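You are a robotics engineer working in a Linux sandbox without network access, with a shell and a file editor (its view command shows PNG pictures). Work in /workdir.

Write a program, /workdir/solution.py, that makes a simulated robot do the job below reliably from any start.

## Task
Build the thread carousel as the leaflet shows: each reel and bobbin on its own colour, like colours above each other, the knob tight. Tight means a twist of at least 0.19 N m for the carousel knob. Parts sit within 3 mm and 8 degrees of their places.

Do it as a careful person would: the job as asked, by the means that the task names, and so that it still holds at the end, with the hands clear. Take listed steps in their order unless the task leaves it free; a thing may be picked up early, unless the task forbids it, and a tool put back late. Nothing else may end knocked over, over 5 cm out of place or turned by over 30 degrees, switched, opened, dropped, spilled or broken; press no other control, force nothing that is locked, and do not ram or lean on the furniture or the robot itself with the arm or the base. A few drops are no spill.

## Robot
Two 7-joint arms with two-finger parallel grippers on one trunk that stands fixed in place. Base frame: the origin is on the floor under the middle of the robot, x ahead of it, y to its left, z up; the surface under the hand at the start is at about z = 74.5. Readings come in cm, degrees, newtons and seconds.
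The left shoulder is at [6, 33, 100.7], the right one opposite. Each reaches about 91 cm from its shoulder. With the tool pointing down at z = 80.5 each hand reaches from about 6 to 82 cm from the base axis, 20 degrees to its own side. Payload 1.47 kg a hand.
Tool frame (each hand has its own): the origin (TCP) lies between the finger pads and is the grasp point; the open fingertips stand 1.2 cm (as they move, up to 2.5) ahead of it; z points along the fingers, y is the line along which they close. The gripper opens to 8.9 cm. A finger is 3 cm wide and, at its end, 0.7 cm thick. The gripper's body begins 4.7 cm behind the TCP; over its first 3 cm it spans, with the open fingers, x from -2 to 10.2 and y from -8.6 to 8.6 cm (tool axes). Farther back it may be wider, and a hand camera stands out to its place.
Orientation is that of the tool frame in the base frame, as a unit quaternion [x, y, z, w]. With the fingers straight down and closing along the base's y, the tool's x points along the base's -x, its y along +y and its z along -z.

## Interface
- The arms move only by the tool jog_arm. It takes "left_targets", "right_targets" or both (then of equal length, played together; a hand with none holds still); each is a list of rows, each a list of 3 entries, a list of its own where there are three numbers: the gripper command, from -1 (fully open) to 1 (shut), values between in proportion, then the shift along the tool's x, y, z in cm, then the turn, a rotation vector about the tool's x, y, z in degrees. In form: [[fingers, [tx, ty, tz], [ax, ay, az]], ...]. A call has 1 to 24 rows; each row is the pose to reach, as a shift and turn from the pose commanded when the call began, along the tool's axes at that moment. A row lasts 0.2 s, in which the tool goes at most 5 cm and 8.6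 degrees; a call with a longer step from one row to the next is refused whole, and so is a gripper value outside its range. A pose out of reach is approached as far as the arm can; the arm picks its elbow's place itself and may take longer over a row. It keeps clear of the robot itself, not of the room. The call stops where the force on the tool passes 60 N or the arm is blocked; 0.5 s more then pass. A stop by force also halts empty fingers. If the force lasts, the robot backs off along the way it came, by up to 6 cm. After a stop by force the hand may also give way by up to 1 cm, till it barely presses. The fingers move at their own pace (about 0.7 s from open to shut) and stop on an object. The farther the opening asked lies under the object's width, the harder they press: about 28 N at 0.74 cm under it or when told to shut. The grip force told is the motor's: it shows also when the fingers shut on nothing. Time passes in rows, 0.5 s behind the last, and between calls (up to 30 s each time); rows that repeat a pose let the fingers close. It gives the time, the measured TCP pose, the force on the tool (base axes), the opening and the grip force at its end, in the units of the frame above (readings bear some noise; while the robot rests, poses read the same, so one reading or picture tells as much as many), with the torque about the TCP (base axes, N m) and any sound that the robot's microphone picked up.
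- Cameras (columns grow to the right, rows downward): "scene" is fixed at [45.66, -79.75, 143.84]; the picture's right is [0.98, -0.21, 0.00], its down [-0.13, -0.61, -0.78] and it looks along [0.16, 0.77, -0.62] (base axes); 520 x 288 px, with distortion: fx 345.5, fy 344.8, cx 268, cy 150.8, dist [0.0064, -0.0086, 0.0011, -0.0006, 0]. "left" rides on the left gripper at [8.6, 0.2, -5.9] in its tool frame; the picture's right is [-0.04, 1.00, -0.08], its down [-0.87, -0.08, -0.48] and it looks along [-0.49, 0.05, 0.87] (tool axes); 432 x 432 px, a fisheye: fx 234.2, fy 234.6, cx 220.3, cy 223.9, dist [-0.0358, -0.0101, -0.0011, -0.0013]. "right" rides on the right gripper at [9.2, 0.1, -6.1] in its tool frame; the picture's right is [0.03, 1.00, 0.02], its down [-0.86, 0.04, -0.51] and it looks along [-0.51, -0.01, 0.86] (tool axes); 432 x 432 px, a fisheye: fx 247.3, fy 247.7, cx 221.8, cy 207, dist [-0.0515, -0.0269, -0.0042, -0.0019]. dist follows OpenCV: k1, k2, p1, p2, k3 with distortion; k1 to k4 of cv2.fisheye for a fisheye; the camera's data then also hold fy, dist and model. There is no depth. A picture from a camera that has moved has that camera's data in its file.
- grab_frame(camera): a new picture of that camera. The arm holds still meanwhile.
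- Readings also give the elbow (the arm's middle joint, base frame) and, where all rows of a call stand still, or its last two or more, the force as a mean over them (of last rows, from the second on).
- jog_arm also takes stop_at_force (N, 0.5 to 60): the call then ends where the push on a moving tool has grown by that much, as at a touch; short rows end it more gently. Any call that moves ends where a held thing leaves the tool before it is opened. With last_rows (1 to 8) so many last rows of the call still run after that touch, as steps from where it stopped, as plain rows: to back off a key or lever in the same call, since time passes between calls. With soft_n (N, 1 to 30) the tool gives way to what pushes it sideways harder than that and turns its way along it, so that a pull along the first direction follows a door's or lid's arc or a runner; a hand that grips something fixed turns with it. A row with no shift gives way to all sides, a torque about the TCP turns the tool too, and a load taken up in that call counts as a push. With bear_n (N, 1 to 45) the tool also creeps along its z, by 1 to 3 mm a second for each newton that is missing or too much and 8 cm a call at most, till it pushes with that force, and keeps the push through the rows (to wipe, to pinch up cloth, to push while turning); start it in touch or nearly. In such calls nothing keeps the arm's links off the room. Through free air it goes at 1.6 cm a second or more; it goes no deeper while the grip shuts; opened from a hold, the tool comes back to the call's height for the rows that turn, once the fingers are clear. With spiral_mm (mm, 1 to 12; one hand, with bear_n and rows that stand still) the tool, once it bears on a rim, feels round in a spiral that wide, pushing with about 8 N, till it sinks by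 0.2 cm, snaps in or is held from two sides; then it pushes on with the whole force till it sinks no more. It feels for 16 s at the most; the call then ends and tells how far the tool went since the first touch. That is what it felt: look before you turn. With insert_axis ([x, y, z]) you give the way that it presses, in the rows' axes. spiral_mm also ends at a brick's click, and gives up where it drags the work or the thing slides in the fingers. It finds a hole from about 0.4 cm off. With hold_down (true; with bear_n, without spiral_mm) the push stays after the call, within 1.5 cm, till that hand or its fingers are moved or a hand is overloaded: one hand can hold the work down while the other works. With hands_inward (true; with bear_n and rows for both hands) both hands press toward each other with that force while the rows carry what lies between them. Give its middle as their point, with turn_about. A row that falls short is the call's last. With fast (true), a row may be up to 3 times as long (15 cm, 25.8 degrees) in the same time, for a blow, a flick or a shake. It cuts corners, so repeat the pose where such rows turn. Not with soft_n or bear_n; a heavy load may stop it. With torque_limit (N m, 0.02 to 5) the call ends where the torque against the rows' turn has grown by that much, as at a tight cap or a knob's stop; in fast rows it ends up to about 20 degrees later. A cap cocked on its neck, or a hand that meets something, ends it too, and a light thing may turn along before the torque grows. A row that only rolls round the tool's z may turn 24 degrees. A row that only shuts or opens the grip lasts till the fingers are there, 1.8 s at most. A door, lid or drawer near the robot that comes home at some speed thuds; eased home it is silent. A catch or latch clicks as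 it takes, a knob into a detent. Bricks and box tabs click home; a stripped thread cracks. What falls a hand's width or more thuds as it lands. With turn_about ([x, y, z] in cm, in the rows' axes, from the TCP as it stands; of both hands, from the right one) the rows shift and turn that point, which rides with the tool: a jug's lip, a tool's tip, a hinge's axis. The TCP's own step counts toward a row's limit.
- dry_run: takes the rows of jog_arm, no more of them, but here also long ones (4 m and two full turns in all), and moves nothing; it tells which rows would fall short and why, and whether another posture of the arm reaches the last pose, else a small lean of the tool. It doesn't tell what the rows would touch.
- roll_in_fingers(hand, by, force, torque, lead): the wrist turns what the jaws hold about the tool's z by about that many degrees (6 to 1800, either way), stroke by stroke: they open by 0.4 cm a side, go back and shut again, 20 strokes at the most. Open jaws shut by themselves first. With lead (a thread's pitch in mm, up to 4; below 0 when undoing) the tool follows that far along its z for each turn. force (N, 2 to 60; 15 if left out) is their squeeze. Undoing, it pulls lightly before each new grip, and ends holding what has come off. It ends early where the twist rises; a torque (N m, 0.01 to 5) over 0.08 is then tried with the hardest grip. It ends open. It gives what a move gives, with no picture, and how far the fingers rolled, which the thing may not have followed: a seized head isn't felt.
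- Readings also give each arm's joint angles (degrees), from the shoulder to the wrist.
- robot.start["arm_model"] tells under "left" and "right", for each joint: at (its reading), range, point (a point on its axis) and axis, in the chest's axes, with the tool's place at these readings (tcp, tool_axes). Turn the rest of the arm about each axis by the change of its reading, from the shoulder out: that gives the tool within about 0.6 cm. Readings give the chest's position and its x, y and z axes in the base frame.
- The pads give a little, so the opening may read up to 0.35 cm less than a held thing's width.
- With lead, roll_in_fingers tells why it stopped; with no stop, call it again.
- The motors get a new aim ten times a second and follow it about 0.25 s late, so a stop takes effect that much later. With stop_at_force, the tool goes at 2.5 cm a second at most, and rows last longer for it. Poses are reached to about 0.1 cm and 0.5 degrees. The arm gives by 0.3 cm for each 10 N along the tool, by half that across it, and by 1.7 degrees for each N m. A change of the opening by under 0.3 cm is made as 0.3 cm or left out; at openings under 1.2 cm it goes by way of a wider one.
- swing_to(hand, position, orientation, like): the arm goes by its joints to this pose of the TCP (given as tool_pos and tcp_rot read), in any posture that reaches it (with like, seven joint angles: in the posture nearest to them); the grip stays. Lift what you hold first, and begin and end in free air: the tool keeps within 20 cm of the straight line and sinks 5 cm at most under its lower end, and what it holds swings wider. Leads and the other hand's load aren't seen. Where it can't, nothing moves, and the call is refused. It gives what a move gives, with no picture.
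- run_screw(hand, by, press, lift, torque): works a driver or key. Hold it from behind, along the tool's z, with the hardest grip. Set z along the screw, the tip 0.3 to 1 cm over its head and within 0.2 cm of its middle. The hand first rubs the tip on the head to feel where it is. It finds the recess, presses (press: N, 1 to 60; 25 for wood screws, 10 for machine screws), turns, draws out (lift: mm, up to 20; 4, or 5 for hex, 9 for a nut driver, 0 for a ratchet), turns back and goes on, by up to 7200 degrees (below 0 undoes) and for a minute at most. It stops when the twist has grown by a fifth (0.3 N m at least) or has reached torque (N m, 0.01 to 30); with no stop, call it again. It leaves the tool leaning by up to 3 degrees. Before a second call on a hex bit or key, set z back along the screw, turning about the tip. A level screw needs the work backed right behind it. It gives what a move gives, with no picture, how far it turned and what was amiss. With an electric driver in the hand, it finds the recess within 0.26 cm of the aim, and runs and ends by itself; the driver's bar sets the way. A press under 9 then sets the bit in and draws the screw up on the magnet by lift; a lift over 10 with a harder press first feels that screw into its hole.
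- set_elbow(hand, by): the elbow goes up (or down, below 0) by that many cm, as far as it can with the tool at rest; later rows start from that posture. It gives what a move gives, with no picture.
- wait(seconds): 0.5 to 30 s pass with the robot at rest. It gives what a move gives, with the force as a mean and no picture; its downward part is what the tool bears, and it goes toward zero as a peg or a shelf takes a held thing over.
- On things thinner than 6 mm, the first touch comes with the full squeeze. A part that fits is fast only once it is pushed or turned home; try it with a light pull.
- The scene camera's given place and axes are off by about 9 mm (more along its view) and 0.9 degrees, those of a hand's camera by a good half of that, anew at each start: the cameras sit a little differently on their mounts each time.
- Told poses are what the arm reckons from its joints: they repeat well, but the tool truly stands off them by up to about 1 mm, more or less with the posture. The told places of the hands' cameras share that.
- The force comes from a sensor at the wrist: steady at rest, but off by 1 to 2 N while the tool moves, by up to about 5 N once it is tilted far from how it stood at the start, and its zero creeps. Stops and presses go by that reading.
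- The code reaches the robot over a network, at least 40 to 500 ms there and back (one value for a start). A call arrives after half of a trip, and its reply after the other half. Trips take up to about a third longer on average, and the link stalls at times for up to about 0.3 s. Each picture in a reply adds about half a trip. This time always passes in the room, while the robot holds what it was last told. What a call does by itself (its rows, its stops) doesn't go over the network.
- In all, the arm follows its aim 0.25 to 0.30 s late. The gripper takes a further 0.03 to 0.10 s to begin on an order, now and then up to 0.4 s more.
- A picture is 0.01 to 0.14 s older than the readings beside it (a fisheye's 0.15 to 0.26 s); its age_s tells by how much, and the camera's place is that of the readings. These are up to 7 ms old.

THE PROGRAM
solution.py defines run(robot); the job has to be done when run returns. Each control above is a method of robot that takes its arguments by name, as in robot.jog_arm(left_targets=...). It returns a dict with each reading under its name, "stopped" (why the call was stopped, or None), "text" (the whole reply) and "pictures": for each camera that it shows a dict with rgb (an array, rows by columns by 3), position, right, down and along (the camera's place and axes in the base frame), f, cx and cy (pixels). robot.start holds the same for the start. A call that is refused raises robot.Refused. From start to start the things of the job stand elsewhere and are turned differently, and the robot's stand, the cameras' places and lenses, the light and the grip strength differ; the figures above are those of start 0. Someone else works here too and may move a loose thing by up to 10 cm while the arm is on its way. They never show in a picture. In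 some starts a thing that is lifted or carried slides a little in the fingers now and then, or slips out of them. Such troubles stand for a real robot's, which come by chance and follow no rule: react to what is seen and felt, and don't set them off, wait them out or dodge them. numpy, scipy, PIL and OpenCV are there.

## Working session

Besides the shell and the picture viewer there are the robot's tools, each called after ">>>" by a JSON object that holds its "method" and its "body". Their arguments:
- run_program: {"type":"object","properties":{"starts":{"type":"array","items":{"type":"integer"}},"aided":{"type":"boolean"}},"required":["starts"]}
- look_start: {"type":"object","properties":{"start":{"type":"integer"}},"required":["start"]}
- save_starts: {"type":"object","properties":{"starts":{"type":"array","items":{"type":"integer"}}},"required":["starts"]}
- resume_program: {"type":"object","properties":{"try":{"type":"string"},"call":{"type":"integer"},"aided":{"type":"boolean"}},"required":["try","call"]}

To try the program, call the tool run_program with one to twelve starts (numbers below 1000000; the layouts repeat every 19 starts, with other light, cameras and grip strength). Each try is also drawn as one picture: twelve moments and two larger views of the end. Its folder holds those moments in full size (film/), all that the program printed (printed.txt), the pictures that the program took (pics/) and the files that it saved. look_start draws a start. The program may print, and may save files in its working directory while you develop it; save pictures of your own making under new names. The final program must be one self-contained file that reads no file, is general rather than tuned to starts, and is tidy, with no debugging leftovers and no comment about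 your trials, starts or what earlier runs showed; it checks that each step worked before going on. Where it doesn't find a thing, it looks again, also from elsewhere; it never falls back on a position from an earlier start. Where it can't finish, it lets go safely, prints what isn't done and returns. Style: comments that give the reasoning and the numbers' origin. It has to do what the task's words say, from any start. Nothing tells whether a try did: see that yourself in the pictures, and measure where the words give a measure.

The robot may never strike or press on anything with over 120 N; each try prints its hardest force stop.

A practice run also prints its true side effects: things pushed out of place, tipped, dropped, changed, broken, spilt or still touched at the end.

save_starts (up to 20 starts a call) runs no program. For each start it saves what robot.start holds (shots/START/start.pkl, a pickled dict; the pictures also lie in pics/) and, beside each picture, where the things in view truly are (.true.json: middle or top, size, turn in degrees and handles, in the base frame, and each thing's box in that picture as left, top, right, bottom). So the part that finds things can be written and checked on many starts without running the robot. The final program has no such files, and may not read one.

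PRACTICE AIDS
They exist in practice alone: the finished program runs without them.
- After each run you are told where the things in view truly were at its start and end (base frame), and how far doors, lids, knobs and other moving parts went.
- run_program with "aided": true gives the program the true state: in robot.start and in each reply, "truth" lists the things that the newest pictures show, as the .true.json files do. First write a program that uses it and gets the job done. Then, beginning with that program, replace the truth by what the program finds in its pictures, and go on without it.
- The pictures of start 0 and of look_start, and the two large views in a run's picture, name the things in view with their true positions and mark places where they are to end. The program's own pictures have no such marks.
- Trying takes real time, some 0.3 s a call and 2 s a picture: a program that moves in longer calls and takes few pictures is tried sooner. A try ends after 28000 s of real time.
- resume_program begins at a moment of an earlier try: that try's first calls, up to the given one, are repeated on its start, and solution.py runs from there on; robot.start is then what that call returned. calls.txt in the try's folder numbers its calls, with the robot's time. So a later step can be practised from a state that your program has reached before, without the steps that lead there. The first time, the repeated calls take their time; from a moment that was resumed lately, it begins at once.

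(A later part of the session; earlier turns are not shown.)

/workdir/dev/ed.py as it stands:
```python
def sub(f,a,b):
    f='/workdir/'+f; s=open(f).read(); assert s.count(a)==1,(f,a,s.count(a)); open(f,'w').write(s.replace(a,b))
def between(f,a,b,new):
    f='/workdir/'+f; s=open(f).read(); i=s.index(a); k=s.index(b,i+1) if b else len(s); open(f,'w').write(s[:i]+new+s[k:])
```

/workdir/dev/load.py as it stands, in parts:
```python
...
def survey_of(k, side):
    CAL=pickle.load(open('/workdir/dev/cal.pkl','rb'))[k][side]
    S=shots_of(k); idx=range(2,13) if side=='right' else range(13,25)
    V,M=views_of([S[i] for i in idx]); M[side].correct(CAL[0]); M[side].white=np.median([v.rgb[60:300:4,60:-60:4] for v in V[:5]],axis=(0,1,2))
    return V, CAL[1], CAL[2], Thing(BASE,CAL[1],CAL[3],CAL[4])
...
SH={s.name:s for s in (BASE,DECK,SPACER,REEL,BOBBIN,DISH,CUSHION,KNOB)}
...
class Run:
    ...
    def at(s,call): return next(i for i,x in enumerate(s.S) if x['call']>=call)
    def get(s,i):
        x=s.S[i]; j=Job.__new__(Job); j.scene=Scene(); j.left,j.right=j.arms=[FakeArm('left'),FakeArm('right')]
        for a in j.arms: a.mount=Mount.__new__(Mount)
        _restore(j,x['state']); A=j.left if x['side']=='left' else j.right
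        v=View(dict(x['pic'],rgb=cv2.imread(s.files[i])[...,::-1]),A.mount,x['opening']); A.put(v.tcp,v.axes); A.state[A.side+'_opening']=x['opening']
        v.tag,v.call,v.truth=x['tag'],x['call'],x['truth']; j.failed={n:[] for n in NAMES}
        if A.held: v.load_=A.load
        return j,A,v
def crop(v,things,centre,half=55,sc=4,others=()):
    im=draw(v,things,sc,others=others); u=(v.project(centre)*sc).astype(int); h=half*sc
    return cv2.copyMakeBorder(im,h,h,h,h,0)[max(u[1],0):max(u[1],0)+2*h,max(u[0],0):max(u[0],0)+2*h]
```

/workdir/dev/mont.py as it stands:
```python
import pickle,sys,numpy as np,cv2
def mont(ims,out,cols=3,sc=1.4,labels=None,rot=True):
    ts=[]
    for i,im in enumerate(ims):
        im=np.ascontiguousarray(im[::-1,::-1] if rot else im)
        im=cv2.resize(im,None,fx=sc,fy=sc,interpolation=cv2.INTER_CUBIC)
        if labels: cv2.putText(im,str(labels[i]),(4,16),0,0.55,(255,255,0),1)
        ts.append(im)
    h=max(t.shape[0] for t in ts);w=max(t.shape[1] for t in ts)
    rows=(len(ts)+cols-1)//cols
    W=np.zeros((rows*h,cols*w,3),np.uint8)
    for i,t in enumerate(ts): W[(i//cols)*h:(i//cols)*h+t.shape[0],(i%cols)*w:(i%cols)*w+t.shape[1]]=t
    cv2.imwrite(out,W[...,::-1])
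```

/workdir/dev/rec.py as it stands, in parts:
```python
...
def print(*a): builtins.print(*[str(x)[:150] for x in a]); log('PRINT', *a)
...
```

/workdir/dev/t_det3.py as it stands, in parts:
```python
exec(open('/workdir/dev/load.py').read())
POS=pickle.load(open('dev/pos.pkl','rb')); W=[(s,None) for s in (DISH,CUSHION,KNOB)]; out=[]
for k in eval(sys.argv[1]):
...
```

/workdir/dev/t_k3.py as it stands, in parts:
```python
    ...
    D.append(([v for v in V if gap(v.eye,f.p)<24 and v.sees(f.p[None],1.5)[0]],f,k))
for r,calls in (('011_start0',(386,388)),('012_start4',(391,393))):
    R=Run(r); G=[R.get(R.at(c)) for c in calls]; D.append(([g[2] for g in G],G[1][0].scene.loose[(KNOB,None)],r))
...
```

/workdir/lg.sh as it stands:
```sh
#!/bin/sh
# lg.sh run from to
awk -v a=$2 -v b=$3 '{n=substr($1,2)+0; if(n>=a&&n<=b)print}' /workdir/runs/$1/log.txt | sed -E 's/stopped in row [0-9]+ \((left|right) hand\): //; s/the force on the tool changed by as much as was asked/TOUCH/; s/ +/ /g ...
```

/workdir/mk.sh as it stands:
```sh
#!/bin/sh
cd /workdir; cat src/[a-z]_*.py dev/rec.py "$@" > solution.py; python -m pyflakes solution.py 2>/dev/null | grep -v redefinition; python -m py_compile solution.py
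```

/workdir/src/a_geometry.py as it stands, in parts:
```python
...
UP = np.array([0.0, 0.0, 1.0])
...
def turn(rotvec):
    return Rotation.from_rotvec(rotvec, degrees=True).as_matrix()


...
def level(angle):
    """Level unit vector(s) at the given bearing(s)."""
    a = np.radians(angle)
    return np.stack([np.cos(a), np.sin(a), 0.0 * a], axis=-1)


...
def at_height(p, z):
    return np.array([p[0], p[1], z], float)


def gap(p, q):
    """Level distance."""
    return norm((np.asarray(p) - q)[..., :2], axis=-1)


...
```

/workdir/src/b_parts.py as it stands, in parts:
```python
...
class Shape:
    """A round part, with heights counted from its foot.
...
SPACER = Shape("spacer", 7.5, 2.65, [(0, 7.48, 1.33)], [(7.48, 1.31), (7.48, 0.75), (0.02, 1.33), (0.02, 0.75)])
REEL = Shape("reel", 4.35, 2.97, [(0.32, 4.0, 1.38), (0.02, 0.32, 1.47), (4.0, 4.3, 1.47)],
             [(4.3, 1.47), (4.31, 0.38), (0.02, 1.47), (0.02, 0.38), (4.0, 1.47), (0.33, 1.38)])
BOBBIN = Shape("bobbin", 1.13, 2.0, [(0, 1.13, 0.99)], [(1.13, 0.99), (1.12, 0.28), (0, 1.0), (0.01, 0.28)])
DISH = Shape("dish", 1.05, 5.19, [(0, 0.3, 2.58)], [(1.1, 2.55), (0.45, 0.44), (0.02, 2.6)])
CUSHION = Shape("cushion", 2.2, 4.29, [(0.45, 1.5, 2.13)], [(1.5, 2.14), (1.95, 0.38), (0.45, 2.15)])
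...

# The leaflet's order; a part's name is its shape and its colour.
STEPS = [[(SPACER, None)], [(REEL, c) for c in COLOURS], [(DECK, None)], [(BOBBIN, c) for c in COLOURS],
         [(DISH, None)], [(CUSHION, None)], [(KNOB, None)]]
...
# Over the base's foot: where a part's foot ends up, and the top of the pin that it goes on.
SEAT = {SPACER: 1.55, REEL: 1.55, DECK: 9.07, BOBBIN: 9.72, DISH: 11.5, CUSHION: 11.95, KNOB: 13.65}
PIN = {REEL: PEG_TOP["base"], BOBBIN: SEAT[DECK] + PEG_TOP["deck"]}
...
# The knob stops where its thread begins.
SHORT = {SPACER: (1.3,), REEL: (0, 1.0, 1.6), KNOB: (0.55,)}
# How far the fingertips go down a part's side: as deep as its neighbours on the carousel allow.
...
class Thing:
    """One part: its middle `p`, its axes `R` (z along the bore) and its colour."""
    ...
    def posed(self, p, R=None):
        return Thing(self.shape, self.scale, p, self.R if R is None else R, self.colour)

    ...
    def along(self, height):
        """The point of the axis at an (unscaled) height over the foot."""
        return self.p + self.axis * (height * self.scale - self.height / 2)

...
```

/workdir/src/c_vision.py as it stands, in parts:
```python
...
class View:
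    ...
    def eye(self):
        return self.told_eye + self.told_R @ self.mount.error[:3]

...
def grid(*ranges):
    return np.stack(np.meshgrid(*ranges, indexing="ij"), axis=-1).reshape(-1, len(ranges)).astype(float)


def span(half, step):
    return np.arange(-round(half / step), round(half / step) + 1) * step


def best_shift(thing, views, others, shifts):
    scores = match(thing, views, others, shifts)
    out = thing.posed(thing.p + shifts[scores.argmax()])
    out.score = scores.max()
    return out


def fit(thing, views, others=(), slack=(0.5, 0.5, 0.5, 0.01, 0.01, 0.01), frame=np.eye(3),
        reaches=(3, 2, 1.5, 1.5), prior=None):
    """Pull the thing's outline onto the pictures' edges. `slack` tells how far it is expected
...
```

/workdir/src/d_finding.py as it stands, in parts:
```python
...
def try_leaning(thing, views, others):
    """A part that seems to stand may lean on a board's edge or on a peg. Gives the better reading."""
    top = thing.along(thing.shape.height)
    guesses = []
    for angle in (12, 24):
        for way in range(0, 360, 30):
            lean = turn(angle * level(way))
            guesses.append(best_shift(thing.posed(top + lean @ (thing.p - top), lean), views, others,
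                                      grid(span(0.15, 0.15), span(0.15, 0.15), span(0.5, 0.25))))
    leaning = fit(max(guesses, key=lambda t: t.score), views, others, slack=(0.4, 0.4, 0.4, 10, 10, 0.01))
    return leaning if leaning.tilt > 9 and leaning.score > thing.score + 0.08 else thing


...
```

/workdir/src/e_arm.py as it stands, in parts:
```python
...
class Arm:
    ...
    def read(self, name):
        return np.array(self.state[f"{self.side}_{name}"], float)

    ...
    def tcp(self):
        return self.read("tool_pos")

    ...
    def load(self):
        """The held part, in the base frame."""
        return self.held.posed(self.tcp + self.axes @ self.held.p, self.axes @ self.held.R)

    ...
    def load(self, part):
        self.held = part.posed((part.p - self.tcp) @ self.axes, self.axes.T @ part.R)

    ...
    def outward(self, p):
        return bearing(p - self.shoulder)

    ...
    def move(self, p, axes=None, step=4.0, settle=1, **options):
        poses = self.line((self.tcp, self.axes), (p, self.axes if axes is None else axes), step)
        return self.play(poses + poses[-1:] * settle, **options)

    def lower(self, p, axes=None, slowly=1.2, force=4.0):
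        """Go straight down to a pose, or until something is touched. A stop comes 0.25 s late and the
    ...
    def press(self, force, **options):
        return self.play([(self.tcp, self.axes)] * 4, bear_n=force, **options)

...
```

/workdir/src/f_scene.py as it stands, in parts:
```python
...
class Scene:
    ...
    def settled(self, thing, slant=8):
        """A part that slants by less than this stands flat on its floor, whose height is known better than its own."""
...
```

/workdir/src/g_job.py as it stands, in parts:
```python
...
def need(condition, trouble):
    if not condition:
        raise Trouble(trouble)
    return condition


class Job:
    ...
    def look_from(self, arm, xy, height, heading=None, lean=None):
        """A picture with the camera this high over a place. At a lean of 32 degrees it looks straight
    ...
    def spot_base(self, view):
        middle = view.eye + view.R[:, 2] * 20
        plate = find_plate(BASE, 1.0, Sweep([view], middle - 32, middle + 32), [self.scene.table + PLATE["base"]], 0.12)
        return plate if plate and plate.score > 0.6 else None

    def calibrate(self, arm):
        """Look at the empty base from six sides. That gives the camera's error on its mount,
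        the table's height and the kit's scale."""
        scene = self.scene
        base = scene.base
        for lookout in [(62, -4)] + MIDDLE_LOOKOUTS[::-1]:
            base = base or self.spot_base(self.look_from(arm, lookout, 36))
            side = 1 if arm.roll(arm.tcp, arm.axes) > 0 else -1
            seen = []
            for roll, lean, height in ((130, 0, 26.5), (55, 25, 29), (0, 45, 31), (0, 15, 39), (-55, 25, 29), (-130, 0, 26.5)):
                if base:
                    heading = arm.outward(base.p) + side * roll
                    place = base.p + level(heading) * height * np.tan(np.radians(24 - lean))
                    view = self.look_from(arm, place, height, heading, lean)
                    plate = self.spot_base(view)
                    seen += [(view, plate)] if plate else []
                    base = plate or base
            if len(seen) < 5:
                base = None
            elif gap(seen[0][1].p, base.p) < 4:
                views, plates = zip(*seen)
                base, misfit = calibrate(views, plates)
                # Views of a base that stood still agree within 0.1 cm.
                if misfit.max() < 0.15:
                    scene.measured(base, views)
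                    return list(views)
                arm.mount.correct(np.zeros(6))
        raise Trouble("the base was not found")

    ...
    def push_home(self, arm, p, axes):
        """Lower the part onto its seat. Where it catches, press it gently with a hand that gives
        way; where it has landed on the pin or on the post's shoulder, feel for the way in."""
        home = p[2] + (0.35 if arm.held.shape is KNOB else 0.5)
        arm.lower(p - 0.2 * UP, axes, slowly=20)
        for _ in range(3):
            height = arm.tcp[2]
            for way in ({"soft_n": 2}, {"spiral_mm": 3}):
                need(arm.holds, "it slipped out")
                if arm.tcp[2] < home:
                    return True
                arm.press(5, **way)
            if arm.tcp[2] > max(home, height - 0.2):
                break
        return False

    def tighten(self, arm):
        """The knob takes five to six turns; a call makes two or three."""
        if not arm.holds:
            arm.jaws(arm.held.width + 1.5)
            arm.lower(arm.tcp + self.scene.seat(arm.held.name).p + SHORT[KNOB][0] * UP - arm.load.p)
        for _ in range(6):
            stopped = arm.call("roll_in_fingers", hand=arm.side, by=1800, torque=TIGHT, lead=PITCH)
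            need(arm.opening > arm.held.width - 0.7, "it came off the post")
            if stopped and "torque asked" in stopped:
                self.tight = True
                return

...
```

```bash
cd /workdir && cat > dev/t_cal4.py <<'E'
exec(open('/workdir/dev/load.py').read())
for r in sys.argv[1:]:
  R=Run(r)
  for side in ('right','left'):
    I=[i for i,x in enumerate(R.S[:34]) if x['side']==side]; G=[R.get(i) for i in I]; M=G[-1][1].mount; j=G[-1][0]; used=M.error.copy()
    for g in G: g[2].mount=M
    C=[g[2] for g in G if 'calibrate' in g[2].tag]; V=[g[2] for g in G if 'scan' in g[2].tag]; b=j.scene.base
    T=[t for t in R.get(R.at(75))[0].scene.loose.values() if (t.shape in (SPACER,REEL,BOBBIN))==(side=='left')]
    def sc(): return np.mean([fit(t,V,[o for o in T if o is not t]+[b]).score for t in T])
    s0=sc(); X=[v for v in V if gap(v.eye,b.p)<24]; P=[j.spot_base(v) for v in X+C]; VV=[(v,p) for v,p in zip(X+C,P) if p]
    base,mis=calibrate(*zip(*VV)); print(r,side,len(VV),used,'->',M.error,f'score {s0:.2f} -> {sc():.2f} scale {base.scale:.3f} z {base.p[2]:.2f}',mis.max().round(2))
E
python dev/t_cal4.py 013_start8 013_start2 & python dev/t_cal4.py 013_start6 013_start13; wait
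```

```text
013_start8 right 8 [ 0.56 -0.09 -0.35  0.04 -0.22  0.74] -> [ 0.59 -0.06 -0.24  0.13 -0.31  0.31] score 0.55 -> 0.64 scale 1.014 z 82.14 0.06
013_start8 left 7 [-0.01  0.09 -0.51 -0.32 -0.    0.74] -> [-0.02  0.15 -0.48 -0.18  0.06  0.49] score 0.68 -> 0.74 scale 1.019 z 82.15 0.04
013_start2 right 10 [-0.05  0.35 -0.35 -0.48 -0.04  0.4 ] -> [-0.03  0.42 -0.32 -0.3  -0.01  0.07] score 0.61 -> 0.66 scale 1.028 z 82.02 0.04
013_start2 left 7 [ 0.04 -0.03  0.17 -0.24  0.25  0.37] -> [ 0.05 -0.01  0.2  -0.21  0.22  0.52] score 0.72 -> 0.73 scale 1.030 z 81.99 0.03
013_start6 right 11 [-0.11  0.4   0.75  0.09  0.41  0.24] -> [-0.07  0.44  0.71  0.17  0.32  0.21] score 0.72 -> 0.72 scale 1.002 z 82.16 0.03
013_start6 left 7 [-0.3   0.27  0.25 -0.23  0.07  0.48] -> [-0.3   0.28  0.28 -0.2   0.06  0.51] score 0.72 -> 0.72 scale 1.001 z 82.14 0.04
013_start13 right 10 [-0.12 -0.7   0.49  0.42  0.34  0.05] -> [-0.13 -0.67  0.4   0.46  0.35  0.05] score 0.73 -> 0.72 scale 1.001 z 81.87 0.04
013_start13 left 7 [-0.05  0.85  0.55 -0.22  0.54 -0.31] -> [-0.05  0.91  0.59 -0.1   0.54 -0.4 ] score 0.70 -> 0.70 scale 0.998 z 81.86 0.04
```

```bash
cd /workdir && cat > dev/t_k5.py <<'E'
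exec(open('/workdir/dev/load.py').read())
sh=SH[sys.argv[1]]; POS=pickle.load(open('dev/pos.pkl','rb')); D=[];H=[];L=[]
for k in range(19):
    V,s,tz,b=survey_of(k,'right'); V=V[-6:]
    f=Thing(sh,s,*POS[k][sh.name]); z=f.along(0)[2]-tz; f=f.posed(f.p+UP*((0.8 if z>.35 else 0)-z),np.eye(3))
    D.append(([v for v in V if gap(v.eye,f.p)<24],f))
for r in ('011_start0','012_start4','013_start2','013_start13','013_start6','013_start8'):
    R=Run(r)
    i=next(i for i,x in enumerate(R.S) if x['tag'].startswith('insert') and any(a[5] and a[5][0]==sh.name for a in x['state']['arms']))
    G=[R.get(k) for k in (i-2,i-1,i)]; H.append(([G[0][2],G[1][2]],G[0][0].scene.settled(G[1][0].scene.loose[(sh,None)]))); L.append(([G[2][2]],G[2][1].load))
S=grid(span(.25,.05),span(.25,.05),[0])
def ev():
    return [np.array([best_shift(f,V,(),S).score for V,f in X]) for X in (D,H,L)]
def tot(e): return e[0].mean()*2+e[1].mean()+e[2].mean()
e=ev(); best=tot(e); print(sh.rings.tolist(),[f'{x.mean():.2f}/{x.min():.2f}' for x in e])
for it in range(2):
  for arr,idx in [(sh.rings,(i,k)) for i in range(len(sh.rings)) for k in (1,0)]:
    for d in (.04,-.04):
        while True:
            arr[idx]+=d; old=sh.solids.copy()
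            if sh is not DISH: sh.solids[0]=sh.rings[2,0],sh.rings[0,0],min(sh.rings[0,1],sh.rings[2,1])
            else: sh.solids[0]=sh.rings[2,0],max(sh.rings[2,0]+.05,sh.rings[1,0]-.1),sh.rings[2,1]
            t=tot(ev())
            if t>best+.002: best=t
            else: arr[idx]-=d; sh.solids[:]=old; break
e=ev(); print(sh.rings.round(2).tolist(),sh.solids,[f'{x.mean():.2f}/{x.min():.2f}' for x in e])
E
(python dev/t_k5.py knob; python dev/t_k5.py dish) & python dev/t_k5.py cushion; wait
```

```text
[[1.5, 2.14], [1.95, 0.38], [0.45, 2.15]] ['0.65/0.54', '0.61/0.51', '0.49/0.41']
[[1.62, 2.14], [1.99, 0.42], [0.41, 2.15]] [[0.41 1.62 2.14]] ['0.65/0.53', '0.64/0.56', '0.59/0.50']
[[1.52, 1.41], [1.66, 0.38], [0.5, 1.36]] ['0.64/0.45', '0.55/0.40', '0.45/0.38']
[[1.48, 1.37], [1.62, 0.42], [0.58, 1.36]] [[0.58 1.48 1.36]] ['0.63/0.44', '0.64/0.49', '0.58/0.52']
[[1.1, 2.55], [0.45, 0.44], [0.02, 2.6]] ['0.57/0.43', '0.58/0.43', '0.56/0.45']
[[0.98, 2.51], [0.37, 0.48], [0.02, 2.6]] [[0.02 0.27 2.6 ]] ['0.58/0.40', '0.60/0.44', '0.65/0.49']
```

```bash
cd /workdir && cat > /tmp/e.py <<'E'
exec(open('/workdir/dev/ed.py').read())
G='src/g_job.py'; B='src/b_parts.py'
between(B,'DISH = Shape','''
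# The leaflet's order''','''DISH = Shape("dish", 1.05, 5.19, [(0.02, 0.27, 2.6)], [(0.98, 2.51), (0.37, 0.48), (0.02, 2.6)])
CUSHION = Shape("cushion", 2.2, 4.29, [(0.41, 1.62, 2.14)], [(1.62, 2.14), (1.99, 0.42), (0.41, 2.15)])
KNOB = Shape("knob", 1.8, 2.79, [(0.58, 1.48, 1.36)], [(1.48, 1.37), (1.62, 0.42), (0.58, 1.36)])
''')
sub(B,'KNOB: 13.65}','KNOB: 13.9}'); sub(B,'KNOB: (0.55,)','KNOB: (0.5,)')
sub('src/d_finding.py','leaning.tilt > 9 and','9 < leaning.tilt < 29 and')
between(G,'''            for roll, lean, height in ((130''','''                    view = self.look_from(arm, place''','''            for roll, lean, height, aside in CALIBRATION_VIEWS:
                if base:
                    heading = arm.outward(base.p) + side * roll
                    place = base.p + level(heading) * height * np.tan(np.radians(24 - lean)) + aside * level(heading + 90)
''')
sub(G,'''TIGHT = ''','''# The hand's roll and lean, the camera's height, and how far the base lies to one side in the picture.
CALIBRATION_VIEWS = [(130, 0, 26.5, 0), (55, 25, 29, 0), (0, 45, 31, 0), (0, 30, 30, -17),
                     (0, 30, 30, 17), (0, 15, 39, 0), (-55, 25, 29, 0), (-130, 0, 26.5, 0)]
TIGHT = ''')
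sub(G,'from six sides','from eight sides'); sub(G,'if len(seen) < 5:','if len(seen) < 6:')
between(G,'''        home = p[2] + (0.35''','''    def tighten(''','''        height = np.inf
        for way in ({"soft_n": 2}, {"spiral_mm": 3}) * 2:
            if arm.tcp[2] < height - 0.1 and arm.tcp[2] > p[2] + 0.5:
                arm.lower(p - 0.2 * UP, axes, slowly=20)
            if self.is_home(arm, p):
                return True
            height = arm.tcp[2]
            arm.press(5, **way)
            p = at_height(arm.tcp, p[2])
        return self.is_home(arm, p)

    def is_home(self, arm, p):
        """The knob sinks too little to go by its height: it is on if it resists a pull after a short turn.
        The arm's give turns 0.45 cm into about 10 N, half the carousel's weight."""
        need(arm.holds, "it slipped out")
        if arm.held.shape is not KNOB:
            return arm.tcp[2] < p[2] + 0.5
        axes = arm.axes
        arm.move(arm.tcp, turn(-20 * UP) @ axes, bear_n=4)
        arm.move(arm.tcp + 0.45 * UP, step=0.2, settle=2)
        caught = arm.read("ft_force")[2] < -4.5
        arm.move(arm.tcp - 0.3 * UP, None if caught else axes)
        return caught

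''')
E
python /tmp/e.py; ./mk.sh
```

```text
(no output)
```

>>> {"method": "run_program", "body": {"starts": [20,22,24,26], "aided": true}}

```text
start 20: the program ran to its end; ended at 945 s after 387 calls; force stops 0; side effects: none; picture: runs/014_start20/film.png
truly, at the start (base frame, cm): carousel base middle [58.1, -0.8, 82.3], turned 158.0 degrees; red cotton reel middle [73.2, 29.6, 77.6], turned -25.0 degrees; red machine bobbin middle [53.8, 30.7, 76.0], turned 112.0 degrees; orange cotton reel middle [66.0, 30.1, 77.6], turned 80.0 degrees; orange machine bobbin middle [77.5, 21.7, 75.2], turned 167.0 degrees; yellow cotton reel middle [66.7, 23.3, 77.6], turned -170.0 degrees; yellow machine bobbin middle [59.4, 22.4, 76.0], turned 150.0 degrees; green cotton reel middle [71.1, 16.8, 77.6], turned -151.0 degrees; green machine bobbin middle [52.8, 15.9, 76.0], turned -46.0 degrees; blue cotton reel middle [59.3, 16.8, 77.6], turned 170.0 degrees; blue machine bobbin middle [58.9, 32.6, 76.0], turned -78.0 degrees; purple cotton reel middle [60.6, 28.0, 77.6], turned -130.0 degrees; purple machine bobbin middle [55.6, 19.1, 76.0], turned -137.0 degrees; black cotton reel middle [49.8, 23.9, 76.9], turned 0.0 degrees; black machine bobbin middle [54.8, 26.5, 76.0], turned -92.0 degrees; wooden spacer middle [71.2, 9.2, 78.5], turned -104.0 degrees
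truly, at the end (base frame, cm): carousel base middle [40.2, 1.7, 82.3], turned 152.0 degrees; red cotton reel middle [42.8, 6.8, 78.4], turned -140.0 degrees; red machine bobbin middle [42.4, 5.6, 85.2], turned -42.0 degrees; orange cotton reel middle [37.9, 7.0, 78.4], turned -71.0 degrees; orange machine bobbin middle [38.6, 5.9, 85.2], turned -112.0 degrees; yellow cotton reel middle [34.7, 3.3, 78.4], turned -50.0 degrees; yellow machine bobbin middle [35.9, 3.0, 85.2], turned 29.0 degrees; green cotton reel middle [35.5, -1.6, 78.4], turned -163.0 degrees; green machine bobbin middle [36.5, -0.8, 85.2], turned 29.0 degrees; blue cotton reel middle [39.9, -4.0, 78.4], turned 120.0 degrees; blue machine bobbin middle [39.9, -2.7, 85.2], turned -141.0 degrees; purple cotton reel middle [44.4, -2.0, 78.4], turned 120.0 degrees; purple machine bobbin middle [43.5, -1.3, 85.2], turned 66.0 degrees; black cotton reel middle [45.8, 2.8, 78.4], turned 89.0 degrees; black machine bobbin middle [44.6, 2.5, 85.2], turned 128.0 degrees; wooden spacer middle [40.2, 1.7, 80.1], turned -97.0 degrees
The carousel is built.
real 1505 cpu 80

start 22: the program ran to its end; ended at 998 s after 394 calls; force stops 0; side effects: none; picture: runs/014_start22/film.png
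truly, at the start (base frame, cm): carousel base middle [66.8, -7.5, 81.2], turned 129.0 degrees; orange cotton reel middle [66.8, 29.3, 76.7], turned 105.0 degrees; orange machine bobbin middle [51.2, 15.1, 74.4], turned 177.0 degrees; green cotton reel middle [75.4, 18.2, 76.7], turned 39.0 degrees; green machine bobbin middle [59.6, 23.8, 75.1], turned -81.0 degrees; yellow cotton reel middle [66.8, 21.4, 76.7], turned -29.0 degrees; yellow machine bobbin middle [57.5, 16.6, 75.1], turned 63.0 degrees; blue cotton reel middle [75.8, 24.3, 76.7], turned -148.0 degrees; blue machine bobbin middle [78.8, 10.4, 74.4], turned -41.0 degrees; red cotton reel middle [80.4, 31.3, 75.9], turned 76.0 degrees; red machine bobbin middle [58.8, 28.1, 75.1], turned 18.0 degrees; purple cotton reel middle [68.0, 16.6, 76.7], turned -117.0 degrees; purple machine bobbin middle [61.7, 17.1, 75.1], turned 128.0 degrees; black cotton reel middle [59.1, 13.3, 76.7], turned 117.0 degrees; black machine bobbin middle [55.0, 26.9, 75.1], turned 63.0 degrees; wooden spacer middle [66.6, 12.8, 78.2], turned 76.0 degrees
truly, at the end (base frame, cm): carousel base middle [47.0, -1.5, 81.2], turned 162.0 degrees; orange machine bobbin middle [48.1, 2.6, 83.8], turned 96.0 degrees; green cotton reel middle [44.0, 3.1, 77.4], turned -118.0 degrees; green machine bobbin middle [44.5, 2.0, 83.8], turned 7.0 degrees; yellow cotton reel middle [41.6, -1.0, 77.4], turned 82.0 degrees; yellow machine bobbin middle [42.7, -1.3, 83.8], turned -114.0 degrees; blue cotton reel middle [43.3, -5.5, 77.4], turned -173.0 degrees; blue machine bobbin middle [44.2, -4.7, 83.8], turned -109.0 degrees; red cotton reel middle [47.8, -6.8, 77.4], turned 91.0 degrees; red machine bobbin middle [47.8, -5.8, 83.8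], turned -30.0 degrees; purple cotton reel middle [51.7, -4.3, 77.4], turned -13.0 degrees; purple machine bobbin middle [50.8, -3.6, 83.8], turned 66.0 degrees; black cotton reel middle [52.1, 0.4, 77.4], turned 144.0 degrees; black machine bobbin middle [51.0, 0.1, 83.8], turned 102.0 degrees; wooden spacer middle [47.0, -1.5, 79.0], turned 94.0 degrees; bobbin deck middle [47.0, -1.5, 83.8], turned 164.0 degrees
The purple bobbin: it is no longer there
The carousel is built.
real 1783 cpu 75

start 24: the program ran to its end; ended at 812 s after 388 calls; force stops 0; side effects: none; picture: runs/014_start24/film.png
truly, at the start (base frame, cm): carousel base middle [59.1, 3.7, 82.8], turned -96.0 degrees; orange cotton reel middle [72.8, 29.5, 78.3], turned 104.0 degrees; orange machine bobbin middle [47.5, 38.3, 76.0], turned -110.0 degrees; red cotton reel middle [66.7, 36.5, 78.3], turned -65.0 degrees; red machine bobbin middle [61.0, 31.5, 76.8], turned -171.0 degrees; yellow cotton reel middle [75.0, 20.2, 77.6], turned 99.0 degrees; yellow machine bobbin middle [59.0, 27.9, 76.8], turned 175.0 degrees; blue cotton reel middle [70.4, 40.5, 77.6], turned -108.0 degrees; blue machine bobbin middle [49.7, 16.8, 76.0], turned 105.0 degrees; green cotton reel middle [65.8, 24.5, 78.3], turned -96.0 degrees; green machine bobbin middle [53.7, 33.8, 76.8], turned -1.0 degrees; purple cotton reel middle [57.7, 38.1, 78.3], turned -106.0 degrees; purple machine bobbin middle [54.0, 38.0, 76.8], turned -155.0 degrees; black cotton reel middle [57.0, 24.1, 78.3], turned 8.0 degrees; black machine bobbin middle [51.8, 25.6, 76.8], turned -114.0 degrees; wooden spacer middle [62.6, 19.9, 79.9], turned -10.0 degrees
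truly, at the end (base frame, cm): carousel base middle [47.7, 0.0, 82.8], turned -123.0 degrees; orange cotton reel middle [43.2, 3.0, 79.1], turned 44.0 degrees; orange machine bobbin middle [44.1, 2.3, 85.5], turned 133.0 degrees; red cotton reel middle [42.6, -1.7, 79.1], turned 50.0 degrees; red machine bobbin middle [43.7, -1.4, 85.5], turned 136.0 degrees; yellow cotton reel middle [45.8, -5.1, 79.1], turned 95.0 degrees; yellow machine bobbin middle [46.3, -4.0, 85.5], turned 62.0 degrees; blue cotton reel middle [50.5, -4.7, 79.1], turned 6.0 degrees; blue machine bobbin middle [50.0, -3.6, 85.5], turned 104.0 degrees; green cotton reel middle [53.1, -0.7, 79.1], turned 30.0 degrees; green machine bobbin middle [49.5, 47.5, 76.4], turned 108.0 degrees; purple cotton reel middle [51.6, 3.7, 79.1], turned -109.0 degrees; purple machine bobbin middle [50.8, 3.1, 85.5], turned -147.0 degrees; black cotton reel middle [47.2, 5.4, 79.1], turned 119.0 degrees; black machine bobbin middle [47.3, 4.2, 85.5], turned -90.0 degrees; wooden spacer middle [47.7, -0.1, 80.6], turned -11.0 degrees
The green bobbin: it slipped out
Stopped: the green bobbin could not be fitted.
Not fitted: green bobbin, dish, cushion, knob.
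real 864 cpu 89

start 26: the program ran to its end; ended at 1071 s after 378 calls; force stops 0; side effects: none; picture: runs/014_start26/film.png
truly, at the start (base frame, cm): carousel base middle [65.5, -4.7, 81.3], turned 8.0 degrees; blue cotton reel middle [73.1, 32.6, 76.0], turned -45.0 degrees; blue machine bobbin middle [51.8, 13.9, 75.2], turned -75.0 degrees; green cotton reel middle [68.4, 16.8, 76.8], turned 14.0 degrees; green machine bobbin middle [50.1, 22.2, 75.2], turned -123.0 degrees; yellow cotton reel middle [74.7, 19.4, 76.0], turned -112.0 degrees; yellow machine bobbin middle [64.7, 13.8, 75.2], turned 102.0 degrees; red cotton reel middle [61.9, 19.2, 76.8], turned 141.0 degrees; red machine bobbin middle [58.4, 27.8, 75.2], turned 44.0 degrees; orange cotton reel middle [55.6, 14.2, 76.8], turned 51.0 degrees; orange machine bobbin middle [66.1, 33.1, 74.5], turned -38.0 degrees; purple cotton reel middle [63.2, 23.8, 76.8], turned 42.0 degrees; purple machine bobbin middle [56.9, 19.1, 75.2], turned 177.0 degrees; black cotton reel middle [71.1, 12.6, 76.8], turned 102.0 degrees; black machine bobbin middle [51.9, 25.5, 75.2], turned 84.0 degrees; wooden spacer middle [45.5, 23.9, 77.6], turned 26.0 degrees
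truly, at the end (base frame, cm): carousel base middle [43.0, -4.6, 81.3], turned 2.0 degrees; blue cotton reel middle [43.3, -10.1, 77.5], turned -48.0 degrees; blue machine bobbin middle [43.0, -8.9, 84.0], turned 133.0 degrees; green cotton reel middle [47.4, -7.8, 77.5], turned -89.0 degrees; green machine bobbin middle [46.4, -7.2, 84.0], turned -89.0 degrees; yellow cotton reel middle [48.2, -3.1, 77.5], turned -13.0 degrees; yellow machine bobbin middle [47.1, -3.6, 84.0], turned 18.0 degrees; red cotton reel middle [45.2, 0.5, 77.5], turned 32.0 degrees; red machine bobbin middle [44.7, -0.6, 84.0], turned 34.0 degrees; orange cotton reel middle [40.5, 0.2, 77.5], turned -173.0 degrees; orange machine bobbin middle [41.0, -0.8, 84.0], turned -5.0 degrees; purple cotton reel middle [37.7, -3.6, 77.5], turned 140.0 degrees; purple machine bobbin middle [38.8, -3.7, 84.0], turned -75.0 degrees; black cotton reel middle [38.8, -8.2, 77.5], turned -3.0 degrees; black machine bobbin middle [39.6, -7.3, 84.0], turned -118.0 degrees; wooden spacer middle [43.0, -4.6, 79.1], turned 22.0 degrees
The cushion: it is no longer there
The carousel is built.
real 1465 cpu 79
```

```bash
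cd /workdir && python sm.py 014_start20 014_start22 014_start24 014_start26; N=$(grep "slipped" runs/014_start24/log.txt | head -1 | sed -E 's/\[([0-9]+) .*/\1/'); ./lg.sh 014_start24 $((N-1)) $((N+60)) | grep -v "look \|look_from" | cut -c1-170 | head -40;  r=014_start22; N=$(grep "PART knob" runs/$r/log.txt | head -1 | sed -E 's/\[([0-9]+) .*/\1/'); ./lg.sh $r $((N+9)) $((N+32)) | grep -v "look " | cut -c1-170
```

```text
014_start20 945s: 27 swing | 208 weak base is_s 0.39 | 303 down orange bobbin | 331 soft dish | 332 spiral dish [-0.19,0.08,-3.66] | 365 soft knob | 369 spiral knob [0.01,-0.06,0.02] | 373 soft knob | 377 spiral knob [-0.03,-0.08,0.03] | 386 weak deck is_s 0.33 | 386 weak knob is_s 0.41 | 387!The carousel is built.
014_start22 998s: 60 swing | 239 weak purple bobbin pick 0.04 | 239!The purple bobbin: it is no longer there | 313 down blue bobbin | 342 soft dish | 344 spiral dish [-0.17,-0.04,0.01] | 376 soft knob | 380 spiral knob [0.05,-0.03,0.01] | 384 soft knob | 393 weak deck is_s 0.19 | 394!The carousel is built.
014_start24 812s: 74 swing | 177 soft blue reel | 178 spiral blue reel [-0.18,0.14,-2.79] | 193 soft yellow reel | 213 soft deck | 217 weak base is_s 0.31 | 267!The green bobbin: it slipped out | 283 down green bobbin | 335 down green bobbin | 345 down green bobbin | 355 down green bobbin | 365 down green bobbin | 375 down green bobbin | 385 down green bobbin | 387!Stopped: the green bobbin could not be fitted. | 388!Not fitted: green bobbin, dish, cushion, knob.
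014_start26 1070s: 13 swing | 62 swing | 79 swing | 93 soft spacer | 213 weak base is_s 0.37 | 327 soft dish | 333 weak cushion pick 0.2 | 333!The cushion: it is no longer there | 353 soft cushion | 354 spiral cushion [0.13,-0.13,-3.15] | 377 weak deck is_s 0.16 | 378!The carousel is built.
[266] l pick.jaws [53.69 33.85 79.05] h120 l0 w1.85 F [-0.3 -0.2 0.7] 
[267] l insert.travel [52.66 13.21 87.93] h59 l0 w0.71 F [-0.3 -0.1 0.5] the held thing left the tool
[267] PRINT The green bobbin: it slipped out
[267] PART green bobbin
[275] found green bobbin 0.53 [53.49 13.05 76.35] err [-0.01 0.05 -0.05] tilt 89.6/90
[276] l pick.travel [53.87 13.25 84.47] h19 l30 w3.76 F [0. 0. 0.7] 
[277] track green bobbin 1 sc 0.73 moved [-0.1 -0.09 0.02] 0.3 err [-0.11 -0.04 -0.04] tilt 88.4/90
[278] l pick.lower [53.74 13.08 78.55] h19 l30 w3.76 F [-0.1 -0.4 0.8] Tz -0.04 
[279] track green bobbin 1 sc 0.75 moved [0.04 0.01 0.07] -0.2 err [-0.08 -0.03 0.03] tilt 89.1/90
[279] track green bobbin 2 sc 0.75 moved [0.09 0.03 0.08] -0.1 err [-0.03 -0.01 0.04] tilt 88.8/90
[280] l pick.jaws [53.75 13.06 78.58] h19 l30 w1.81 F [-0.3 -0.4 1.2] 
[281] l set_down.travel [49.86 47.61 82.56] h19 l31 w1.81 F [-0.1 -0.1 0.6] 
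[282] load sc 0.58 [0.87 0.02 1.99] err [0. -0. 0.] tilt 89.6/89 | sc 0.60 [0.91 0.03 2.19] err [-0.06 -0.03 -0.19] tilt 69.6/89
[283] l set_down.lower [49.88 47.59 78.62] h19 l32 w1.81 F [-0.2 0.1 0.9] TOUCH
[284] l let_go.jaws [49.89 47.59 78.62] h19 l32 w3.44 F [-0.2 -0.1 0.8] 
[285] l let_go.move [49.9 47.58 82.57] h19 l32 w3.44 F [-0.3 0. 0.6] 
[285] PART purple bobbin
[286] l pick.travel [53.9 38.01 84.52] h15 l0 w3.72 F [-0.5 0.1 0.5] 
[287] track purple bobbin 1 sc 0.83 moved [-0.09 0.03 -0.] -0.0 err [-0.06 0.05 0.02] tilt 0.0/0
[288] l pick.lower [53.87 38.05 79.05] h15 l0 w3.72 F [-0.2 -0.1 0.6] 
[289] track purple bobbin 1 sc 0.83 moved [-0.01 -0.02 -0.] -0.0 err [-0.06 0.03 0.02] tilt 0.0/0
[289] track purple bobbin 2 sc 0.83 moved [-0. -0.01 0.] 0.0 err [-0.06 0.04 0.02] tilt 0.0/0
[290] l pick.jaws [53.88 38.04 79.08] h15 l0 w1.91 F [-0.2 0. 0.8] Tz -0.02 
[291] l insert.travel [50.79 3.02 94.05] h21 l0 w1.91 F [-0.3 0.2 0.3] 
[292] load sc 0.85 [-0.08 0.01 2.26] err [0.02 -0.03 -0.] tilt 0.5/0 | sc 0.84 [-0.17 0.02 2.36] err [-0.06 -0.07 -0.1] tilt 0.5/0
[292] track deck 1 sc 0.91 moved [-0.07 -0.05 0.] 0.0 at [47.69 -0.06 85.4] tilt 0.0
[293] l insert.move [50.77 3.01 90.31] h21 l0 w1.91 F [-0.3 -0.3 0.2] Tz -0.02 
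[294] load sc 0.86 [-0.1 0.02 2.26] err [-0. -0.03 0.05] tilt 0.3/0 | sc 0.86 [-0.1 0.02 2.26] err [-0. -0.03 0.05] tilt 0.3/0
[294] track deck 2 sc 0.84 moved [-0. -0.01 0.] -0.0 at [47.69 -0.08 85.4] tilt 0.0
[295] l insert.move [50.72 3.04 89.55] h21 l1 w1.91 F [-0.1 0.1 0.4] 
[296] l push_home.lower [50.82 2.96 87.63] h21 l1 w1.91 F [-0.1 -0.2 3.1] 
[297] l let_go.jaws [50.77 2.98 87.46] h21 l1 w2.65 F [-0.2 0. 0.4] 
[298] l let_go.move [50.71 2.98 91.44] h21 l1 w2.65 F [0. -0.1 0.2] Tz -0.02 
[299] track deck 1 sc 0.77 moved [-0.04 0.01 0.] -2.5 at [47.65 -0.07 85.4] tilt 0.0
[299] track purple bobbin 1 sc 0.77 moved [-0.01 0. 0.] -0.0 err [-0.04 -0.08 -0.09] tilt 0.0/0
[299] PART yellow bobbin
[300] l pick.travel [58.97 27.9 84.51] h30 l0 w3.72 F [-0.4 0.1 0.2] 
[301] track yellow bobbin 1 sc 0.77 moved [0.01 -0.31 0.] -0.0 err [0.03 -0.01 0.02] tilt 0.0/0
[302] l pick.lower [59.06 27.58 79.06] h30 l0 w3.72 F [-0.4 0. 0.4] Tz -0.02 
[303] track yellow bobbin 1 sc 0.83 moved [0.01 -0.02 0.] -0.0 err [0.04 -0.02 0.02] tilt 0.0/0
[370] load sc 0.54 [-0.06 0.01 2.14] at [46.82 -1.4 90.55] tilt 0.0 | sc 0.53 [-0.16 0.01 2.24] at [46.72 -1.41 90.45] tilt 0.0
[370] track deck 2 sc 0.83 moved [0.01 0.01 0.] 0.1 at [46.84 -1.41 83.8] tilt 0.0
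[371] r insert.move [46.92 -1.44 92.] h7 l0 w2.66 F [0.7 0.1 0.1] 
[372] r push_home.lower [46.84 -1.37 91.38] h7 l0 w2.66 F [0.6 0.4 0.4] TOUCH
[373] r is_home.move [46.8 -1.35 91.02] h-12 l0 w2.66 F [-3.9 -1.2 5.] bear_n=4 
[374] r is_home.move [46.8 -1.35 91.02] h-12 l0 w2.66 F [-1.8 1. -2.4] Tz -0.03 
[375] r is_home.move [46.95 -1.39 91.04] h7 l0 w2.66 F [0.5 -0.9 0.] Tz -0.37 
[376] r push_home.press [46.95 -1.4 91.04] h7 l0 w2.66 F [0.3 -1. 4.4] Tz -0.34 bear_n=5 soft_n=2 
[377] r is_home.move [46.94 -1.37 91.03] h-13 l0 w2.66 F [0.4 -1.5 4.7] bear_n=4 
[378] r is_home.move [46.93 -1.4 91.04] h-13 l0 w2.66 F [4.4 1.8 -3.] Tz -0.03 
[379] r is_home.move [46.9 -1.4 91.04] h7 l0 w2.66 F [2.3 0.7 2.4] 
[380] r push_home.press [46.95 -1.43 91.05] h8 l1 w2.66 F [0.5 -0.1 1.5] bear_n=5 spiral_mm=3 the right tool went since the first touch: [0.05, -0.03, 0.01] | it sank and
[381] r is_home.move [46.96 -1.37 91.03] h-12 l1 w2.66 F [0.9 0.9 3.2] bear_n=4 
[382] r is_home.move [46.97 -1.37 91.03] h-12 l1 w2.66 F [1.7 3.8 -2.6] Tz -0.03 
[383] r is_home.move [46.99 -1.47 91.02] h7 l1 w2.66 F [-0.8 0.1 2.6] Tz -0.3 
[384] r push_home.press [46.99 -1.47 91.02] h7 l1 w2.66 F [-1.9 -1. 5.9] Tz -0.3 bear_n=5 soft_n=2 
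[385] r is_home.move [46.98 -1.45 91.01] h-12 l1 w2.66 F [0. -0.7 2.9] Tz 0.02 bear_n=4 
[386] r is_home.move [46.99 -1.45 91.01] h-13 l1 w2.66 F [3. 1.6 -4.6] Tz -0.03 
[387] r is_home.move [46.99 -1.45 91.01] h-13 l1 w2.66 F [0.6 -0.4 0.] Tz -0.03 
[388] r fit_part.tighten [47.02 -1.53 90.76] h-123 l1 w4.03 F [0.7 0.4 0.3] hand=right by=1800 torque=0.26 lead=1.25 fingers rolled: 1010.0 | strokes: 7
[389] r fit_part.tighten [47.01 -1.57 90.55] h-113 l1 w4.03 F [0.5 0.1 0.1] hand=right by=1800 torque=0.26 lead=1.25 fingers rolled: 890.0 | strokes: 6
[390] r fit_part.tighten [47.11 -1.52 90.39] h-43 l1 w4.03 F [0.7 -0.2 0.2] hand=right by=1800 torque=0.26 lead=1.25 fingers rolled: 669.0 | strokes: 6 | stopped: the twi
[391] r let_go.jaws [47.11 -1.52 90.39] h-43 l1 w3.46 F [0.8 0. 0.1] 
[392] r let_go.move [47.12 -1.54 94.4] h-43 l1 w3.46 F [0.6 -0.1 -0.2] 
[393] track deck 1 sc 0.19 moved [0.11 -0.11 0.] 1.0 at [46.95 -1.51 83.8] tilt 0.0
[393] track knob 1 sc 0.52 moved [0.2 -0.13 -0.] 0.0 at [47.04 -1.54 88.21] tilt 0.0
```

```bash
cd /workdir && cat > dev/t_end.py <<'E'
exec(open('/workdir/dev/load.py').read())
ims=[]
for r in sys.argv[1:]:
    R=Run(r)
    for i in (-2,-1):
        j,A,v=R.get(len(R.S)+i); print(r,v.call,[(t['name'],t['centre'],t['yaw'],t['tilt']) for t in v.truth or [] if any(k in t['name'] for k in ('base','deck','knob','cush','dish'))])
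    ims.append(crop(v,[j.scene.deck],j.scene.deck.p,140,2))
cv2.imwrite('/workdir/dev/o.png',np.hstack(ims)[...,::-1])
E
python dev/t_end.py 014_start20 014_start22 014_start26; grep -h "tighten" runs/014_start2[06]/log.txt | sed -E 's/ J[-0-9,]+//' | cut -c1-230; for r in 011_start0 012_start4 012_start6 013_start13 014_start24; do grep -B1 "held thing left" runs/$r/log.txt | head -2 | cut -c1-75; N=$(grep "held thing left" runs/$r/log.txt | head -1 | sed -E 's/\[([0-9]+) .*/\1/'); sed -n "$((N-1)),${N}p" runs/$r/calls.txt | tr '\n' ' '; echo; done
```

```text
014_start20 359 [('carousel base', [40.2, 2.0, 82.3], 145.0, 0)]
014_start20 386 [('carousel base', [40.2, 1.7, 82.3], 152.0, 0)]
014_start22 370 [('carousel base', [46.9, -1.4, 81.2], 144.0, 0)]
014_start22 393 [('carousel base', [47.0, -1.5, 81.2], 162.0, 0)]
014_start26 366 [('carousel base', [43.1, -4.6, 81.3], 8.0, 0)]
014_start26 377 [('carousel base', [43.0, -4.6, 81.3], 2.0, 0)]
[381 827s]    r fit_part.tighten [40.1   1.7  92.18] h-112 l1 w4.2 F [0.  0.6 0.4] Tz 0.0 hand=right by=1800 torque=0.26 lead=1.25 fingers rolled: 890.0 | strokes: 6
[382 890s]    r fit_part.tighten [40.09  1.82 91.93] h-112 l1 w4.17 F [-0.2  1.   0.2] Tz -0.01 hand=right by=1800 torque=0.26 lead=1.25 fingers rolled: 900.0 | strokes: 6
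[383 938s]    r fit_part.tighten [40.18  1.73 91.75] h-40 l1 w4.2 F [0.  0.8 0. ] Tz 0.0 hand=right by=1800 torque=0.26 lead=1.25 fingers rolled: 487.0 | strokes: 5 | stopped: the twist at the wrist rose to the torque asked for
[372 954s]    r fit_part.tighten [43.08 -4.64 90.9 ] h-115 l0 w4.08 F [-0.4  0.3 -0.4] Tz 0.01 hand=right by=1800 torque=0.26 lead=1.25 fingers rolled: 980.0 | strokes: 6
[373 1015s]    r fit_part.tighten [43.05 -4.66 90.68] h-116 l1 w4.08 F [-0.5  0.4 -0.3] Tz 0.0 hand=right by=1800 torque=0.26 lead=1.25 fingers rolled: 900.0 | strokes: 6
[374 1062s]    r fit_part.tighten [43.04 -4.66 90.52] h-37 l0 w4.08 F [-0.6  0.  -0.1] Tz 0.0 hand=right by=1800 torque=0.26 lead=1.25 fingers rolled: 489.0 | strokes: 5 | stopped: the twist at the wrist rose to the torque asked f
[309 647s]    r pick.jaws [ 63.45 -24.62  77.81] h-135 l0 w5.13 F [ 0.1 -0.
[310 648s]    r insert.travel [ 59.22 -19.69  83.88] h-130 l0 w3.99 F [-0.1
309 646.9 s jog_arm 310 648.5 s jog_arm 
[256 562s]    l pick.jaws [57.22 32.73 78.9 ] h45 l0 w2.07 F [0.5 0.4 0.4] 
[257 565s]    l insert.travel [54.24 16.26 86.01] h7 l0 w0.88 F [0.7 0.5 0.
256 562.0 s jog_arm 257 564.6 s jog_arm 
[213 534s]    r pick.jaws [54.56 15.23 78.22] h83 l0 w1.97 F [0.6 0.5 1. ] 
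[214 536s]    r insert.travel [54.07 12.46 84.5 ] h84 l0 w0.81 F [0.3 0.7 1
213 533.8 s jog_arm 214 535.8 s jog_arm 
[194 480s]    l pick.jaws [51.03 42.45 79.67] h45 l0 w3.01 F [-0.3  1.  -1.
[195 483s]    l insert.travel [50.1  33.35 86.67] h26 l0 w1.8 F [-0.5  0.5 
194 480.5 s jog_arm 195 483.4 s jog_arm 
[266 572s]    l pick.jaws [53.69 33.85 79.05] h120 l0 w1.85 F [-0.3 -0.2  0
[267 575s]    l insert.travel [52.66 13.21 87.93] h59 l0 w0.71 F [-0.3 -0.1
266 571.6 s jog_arm 267 574.8 s jog_arm 
```

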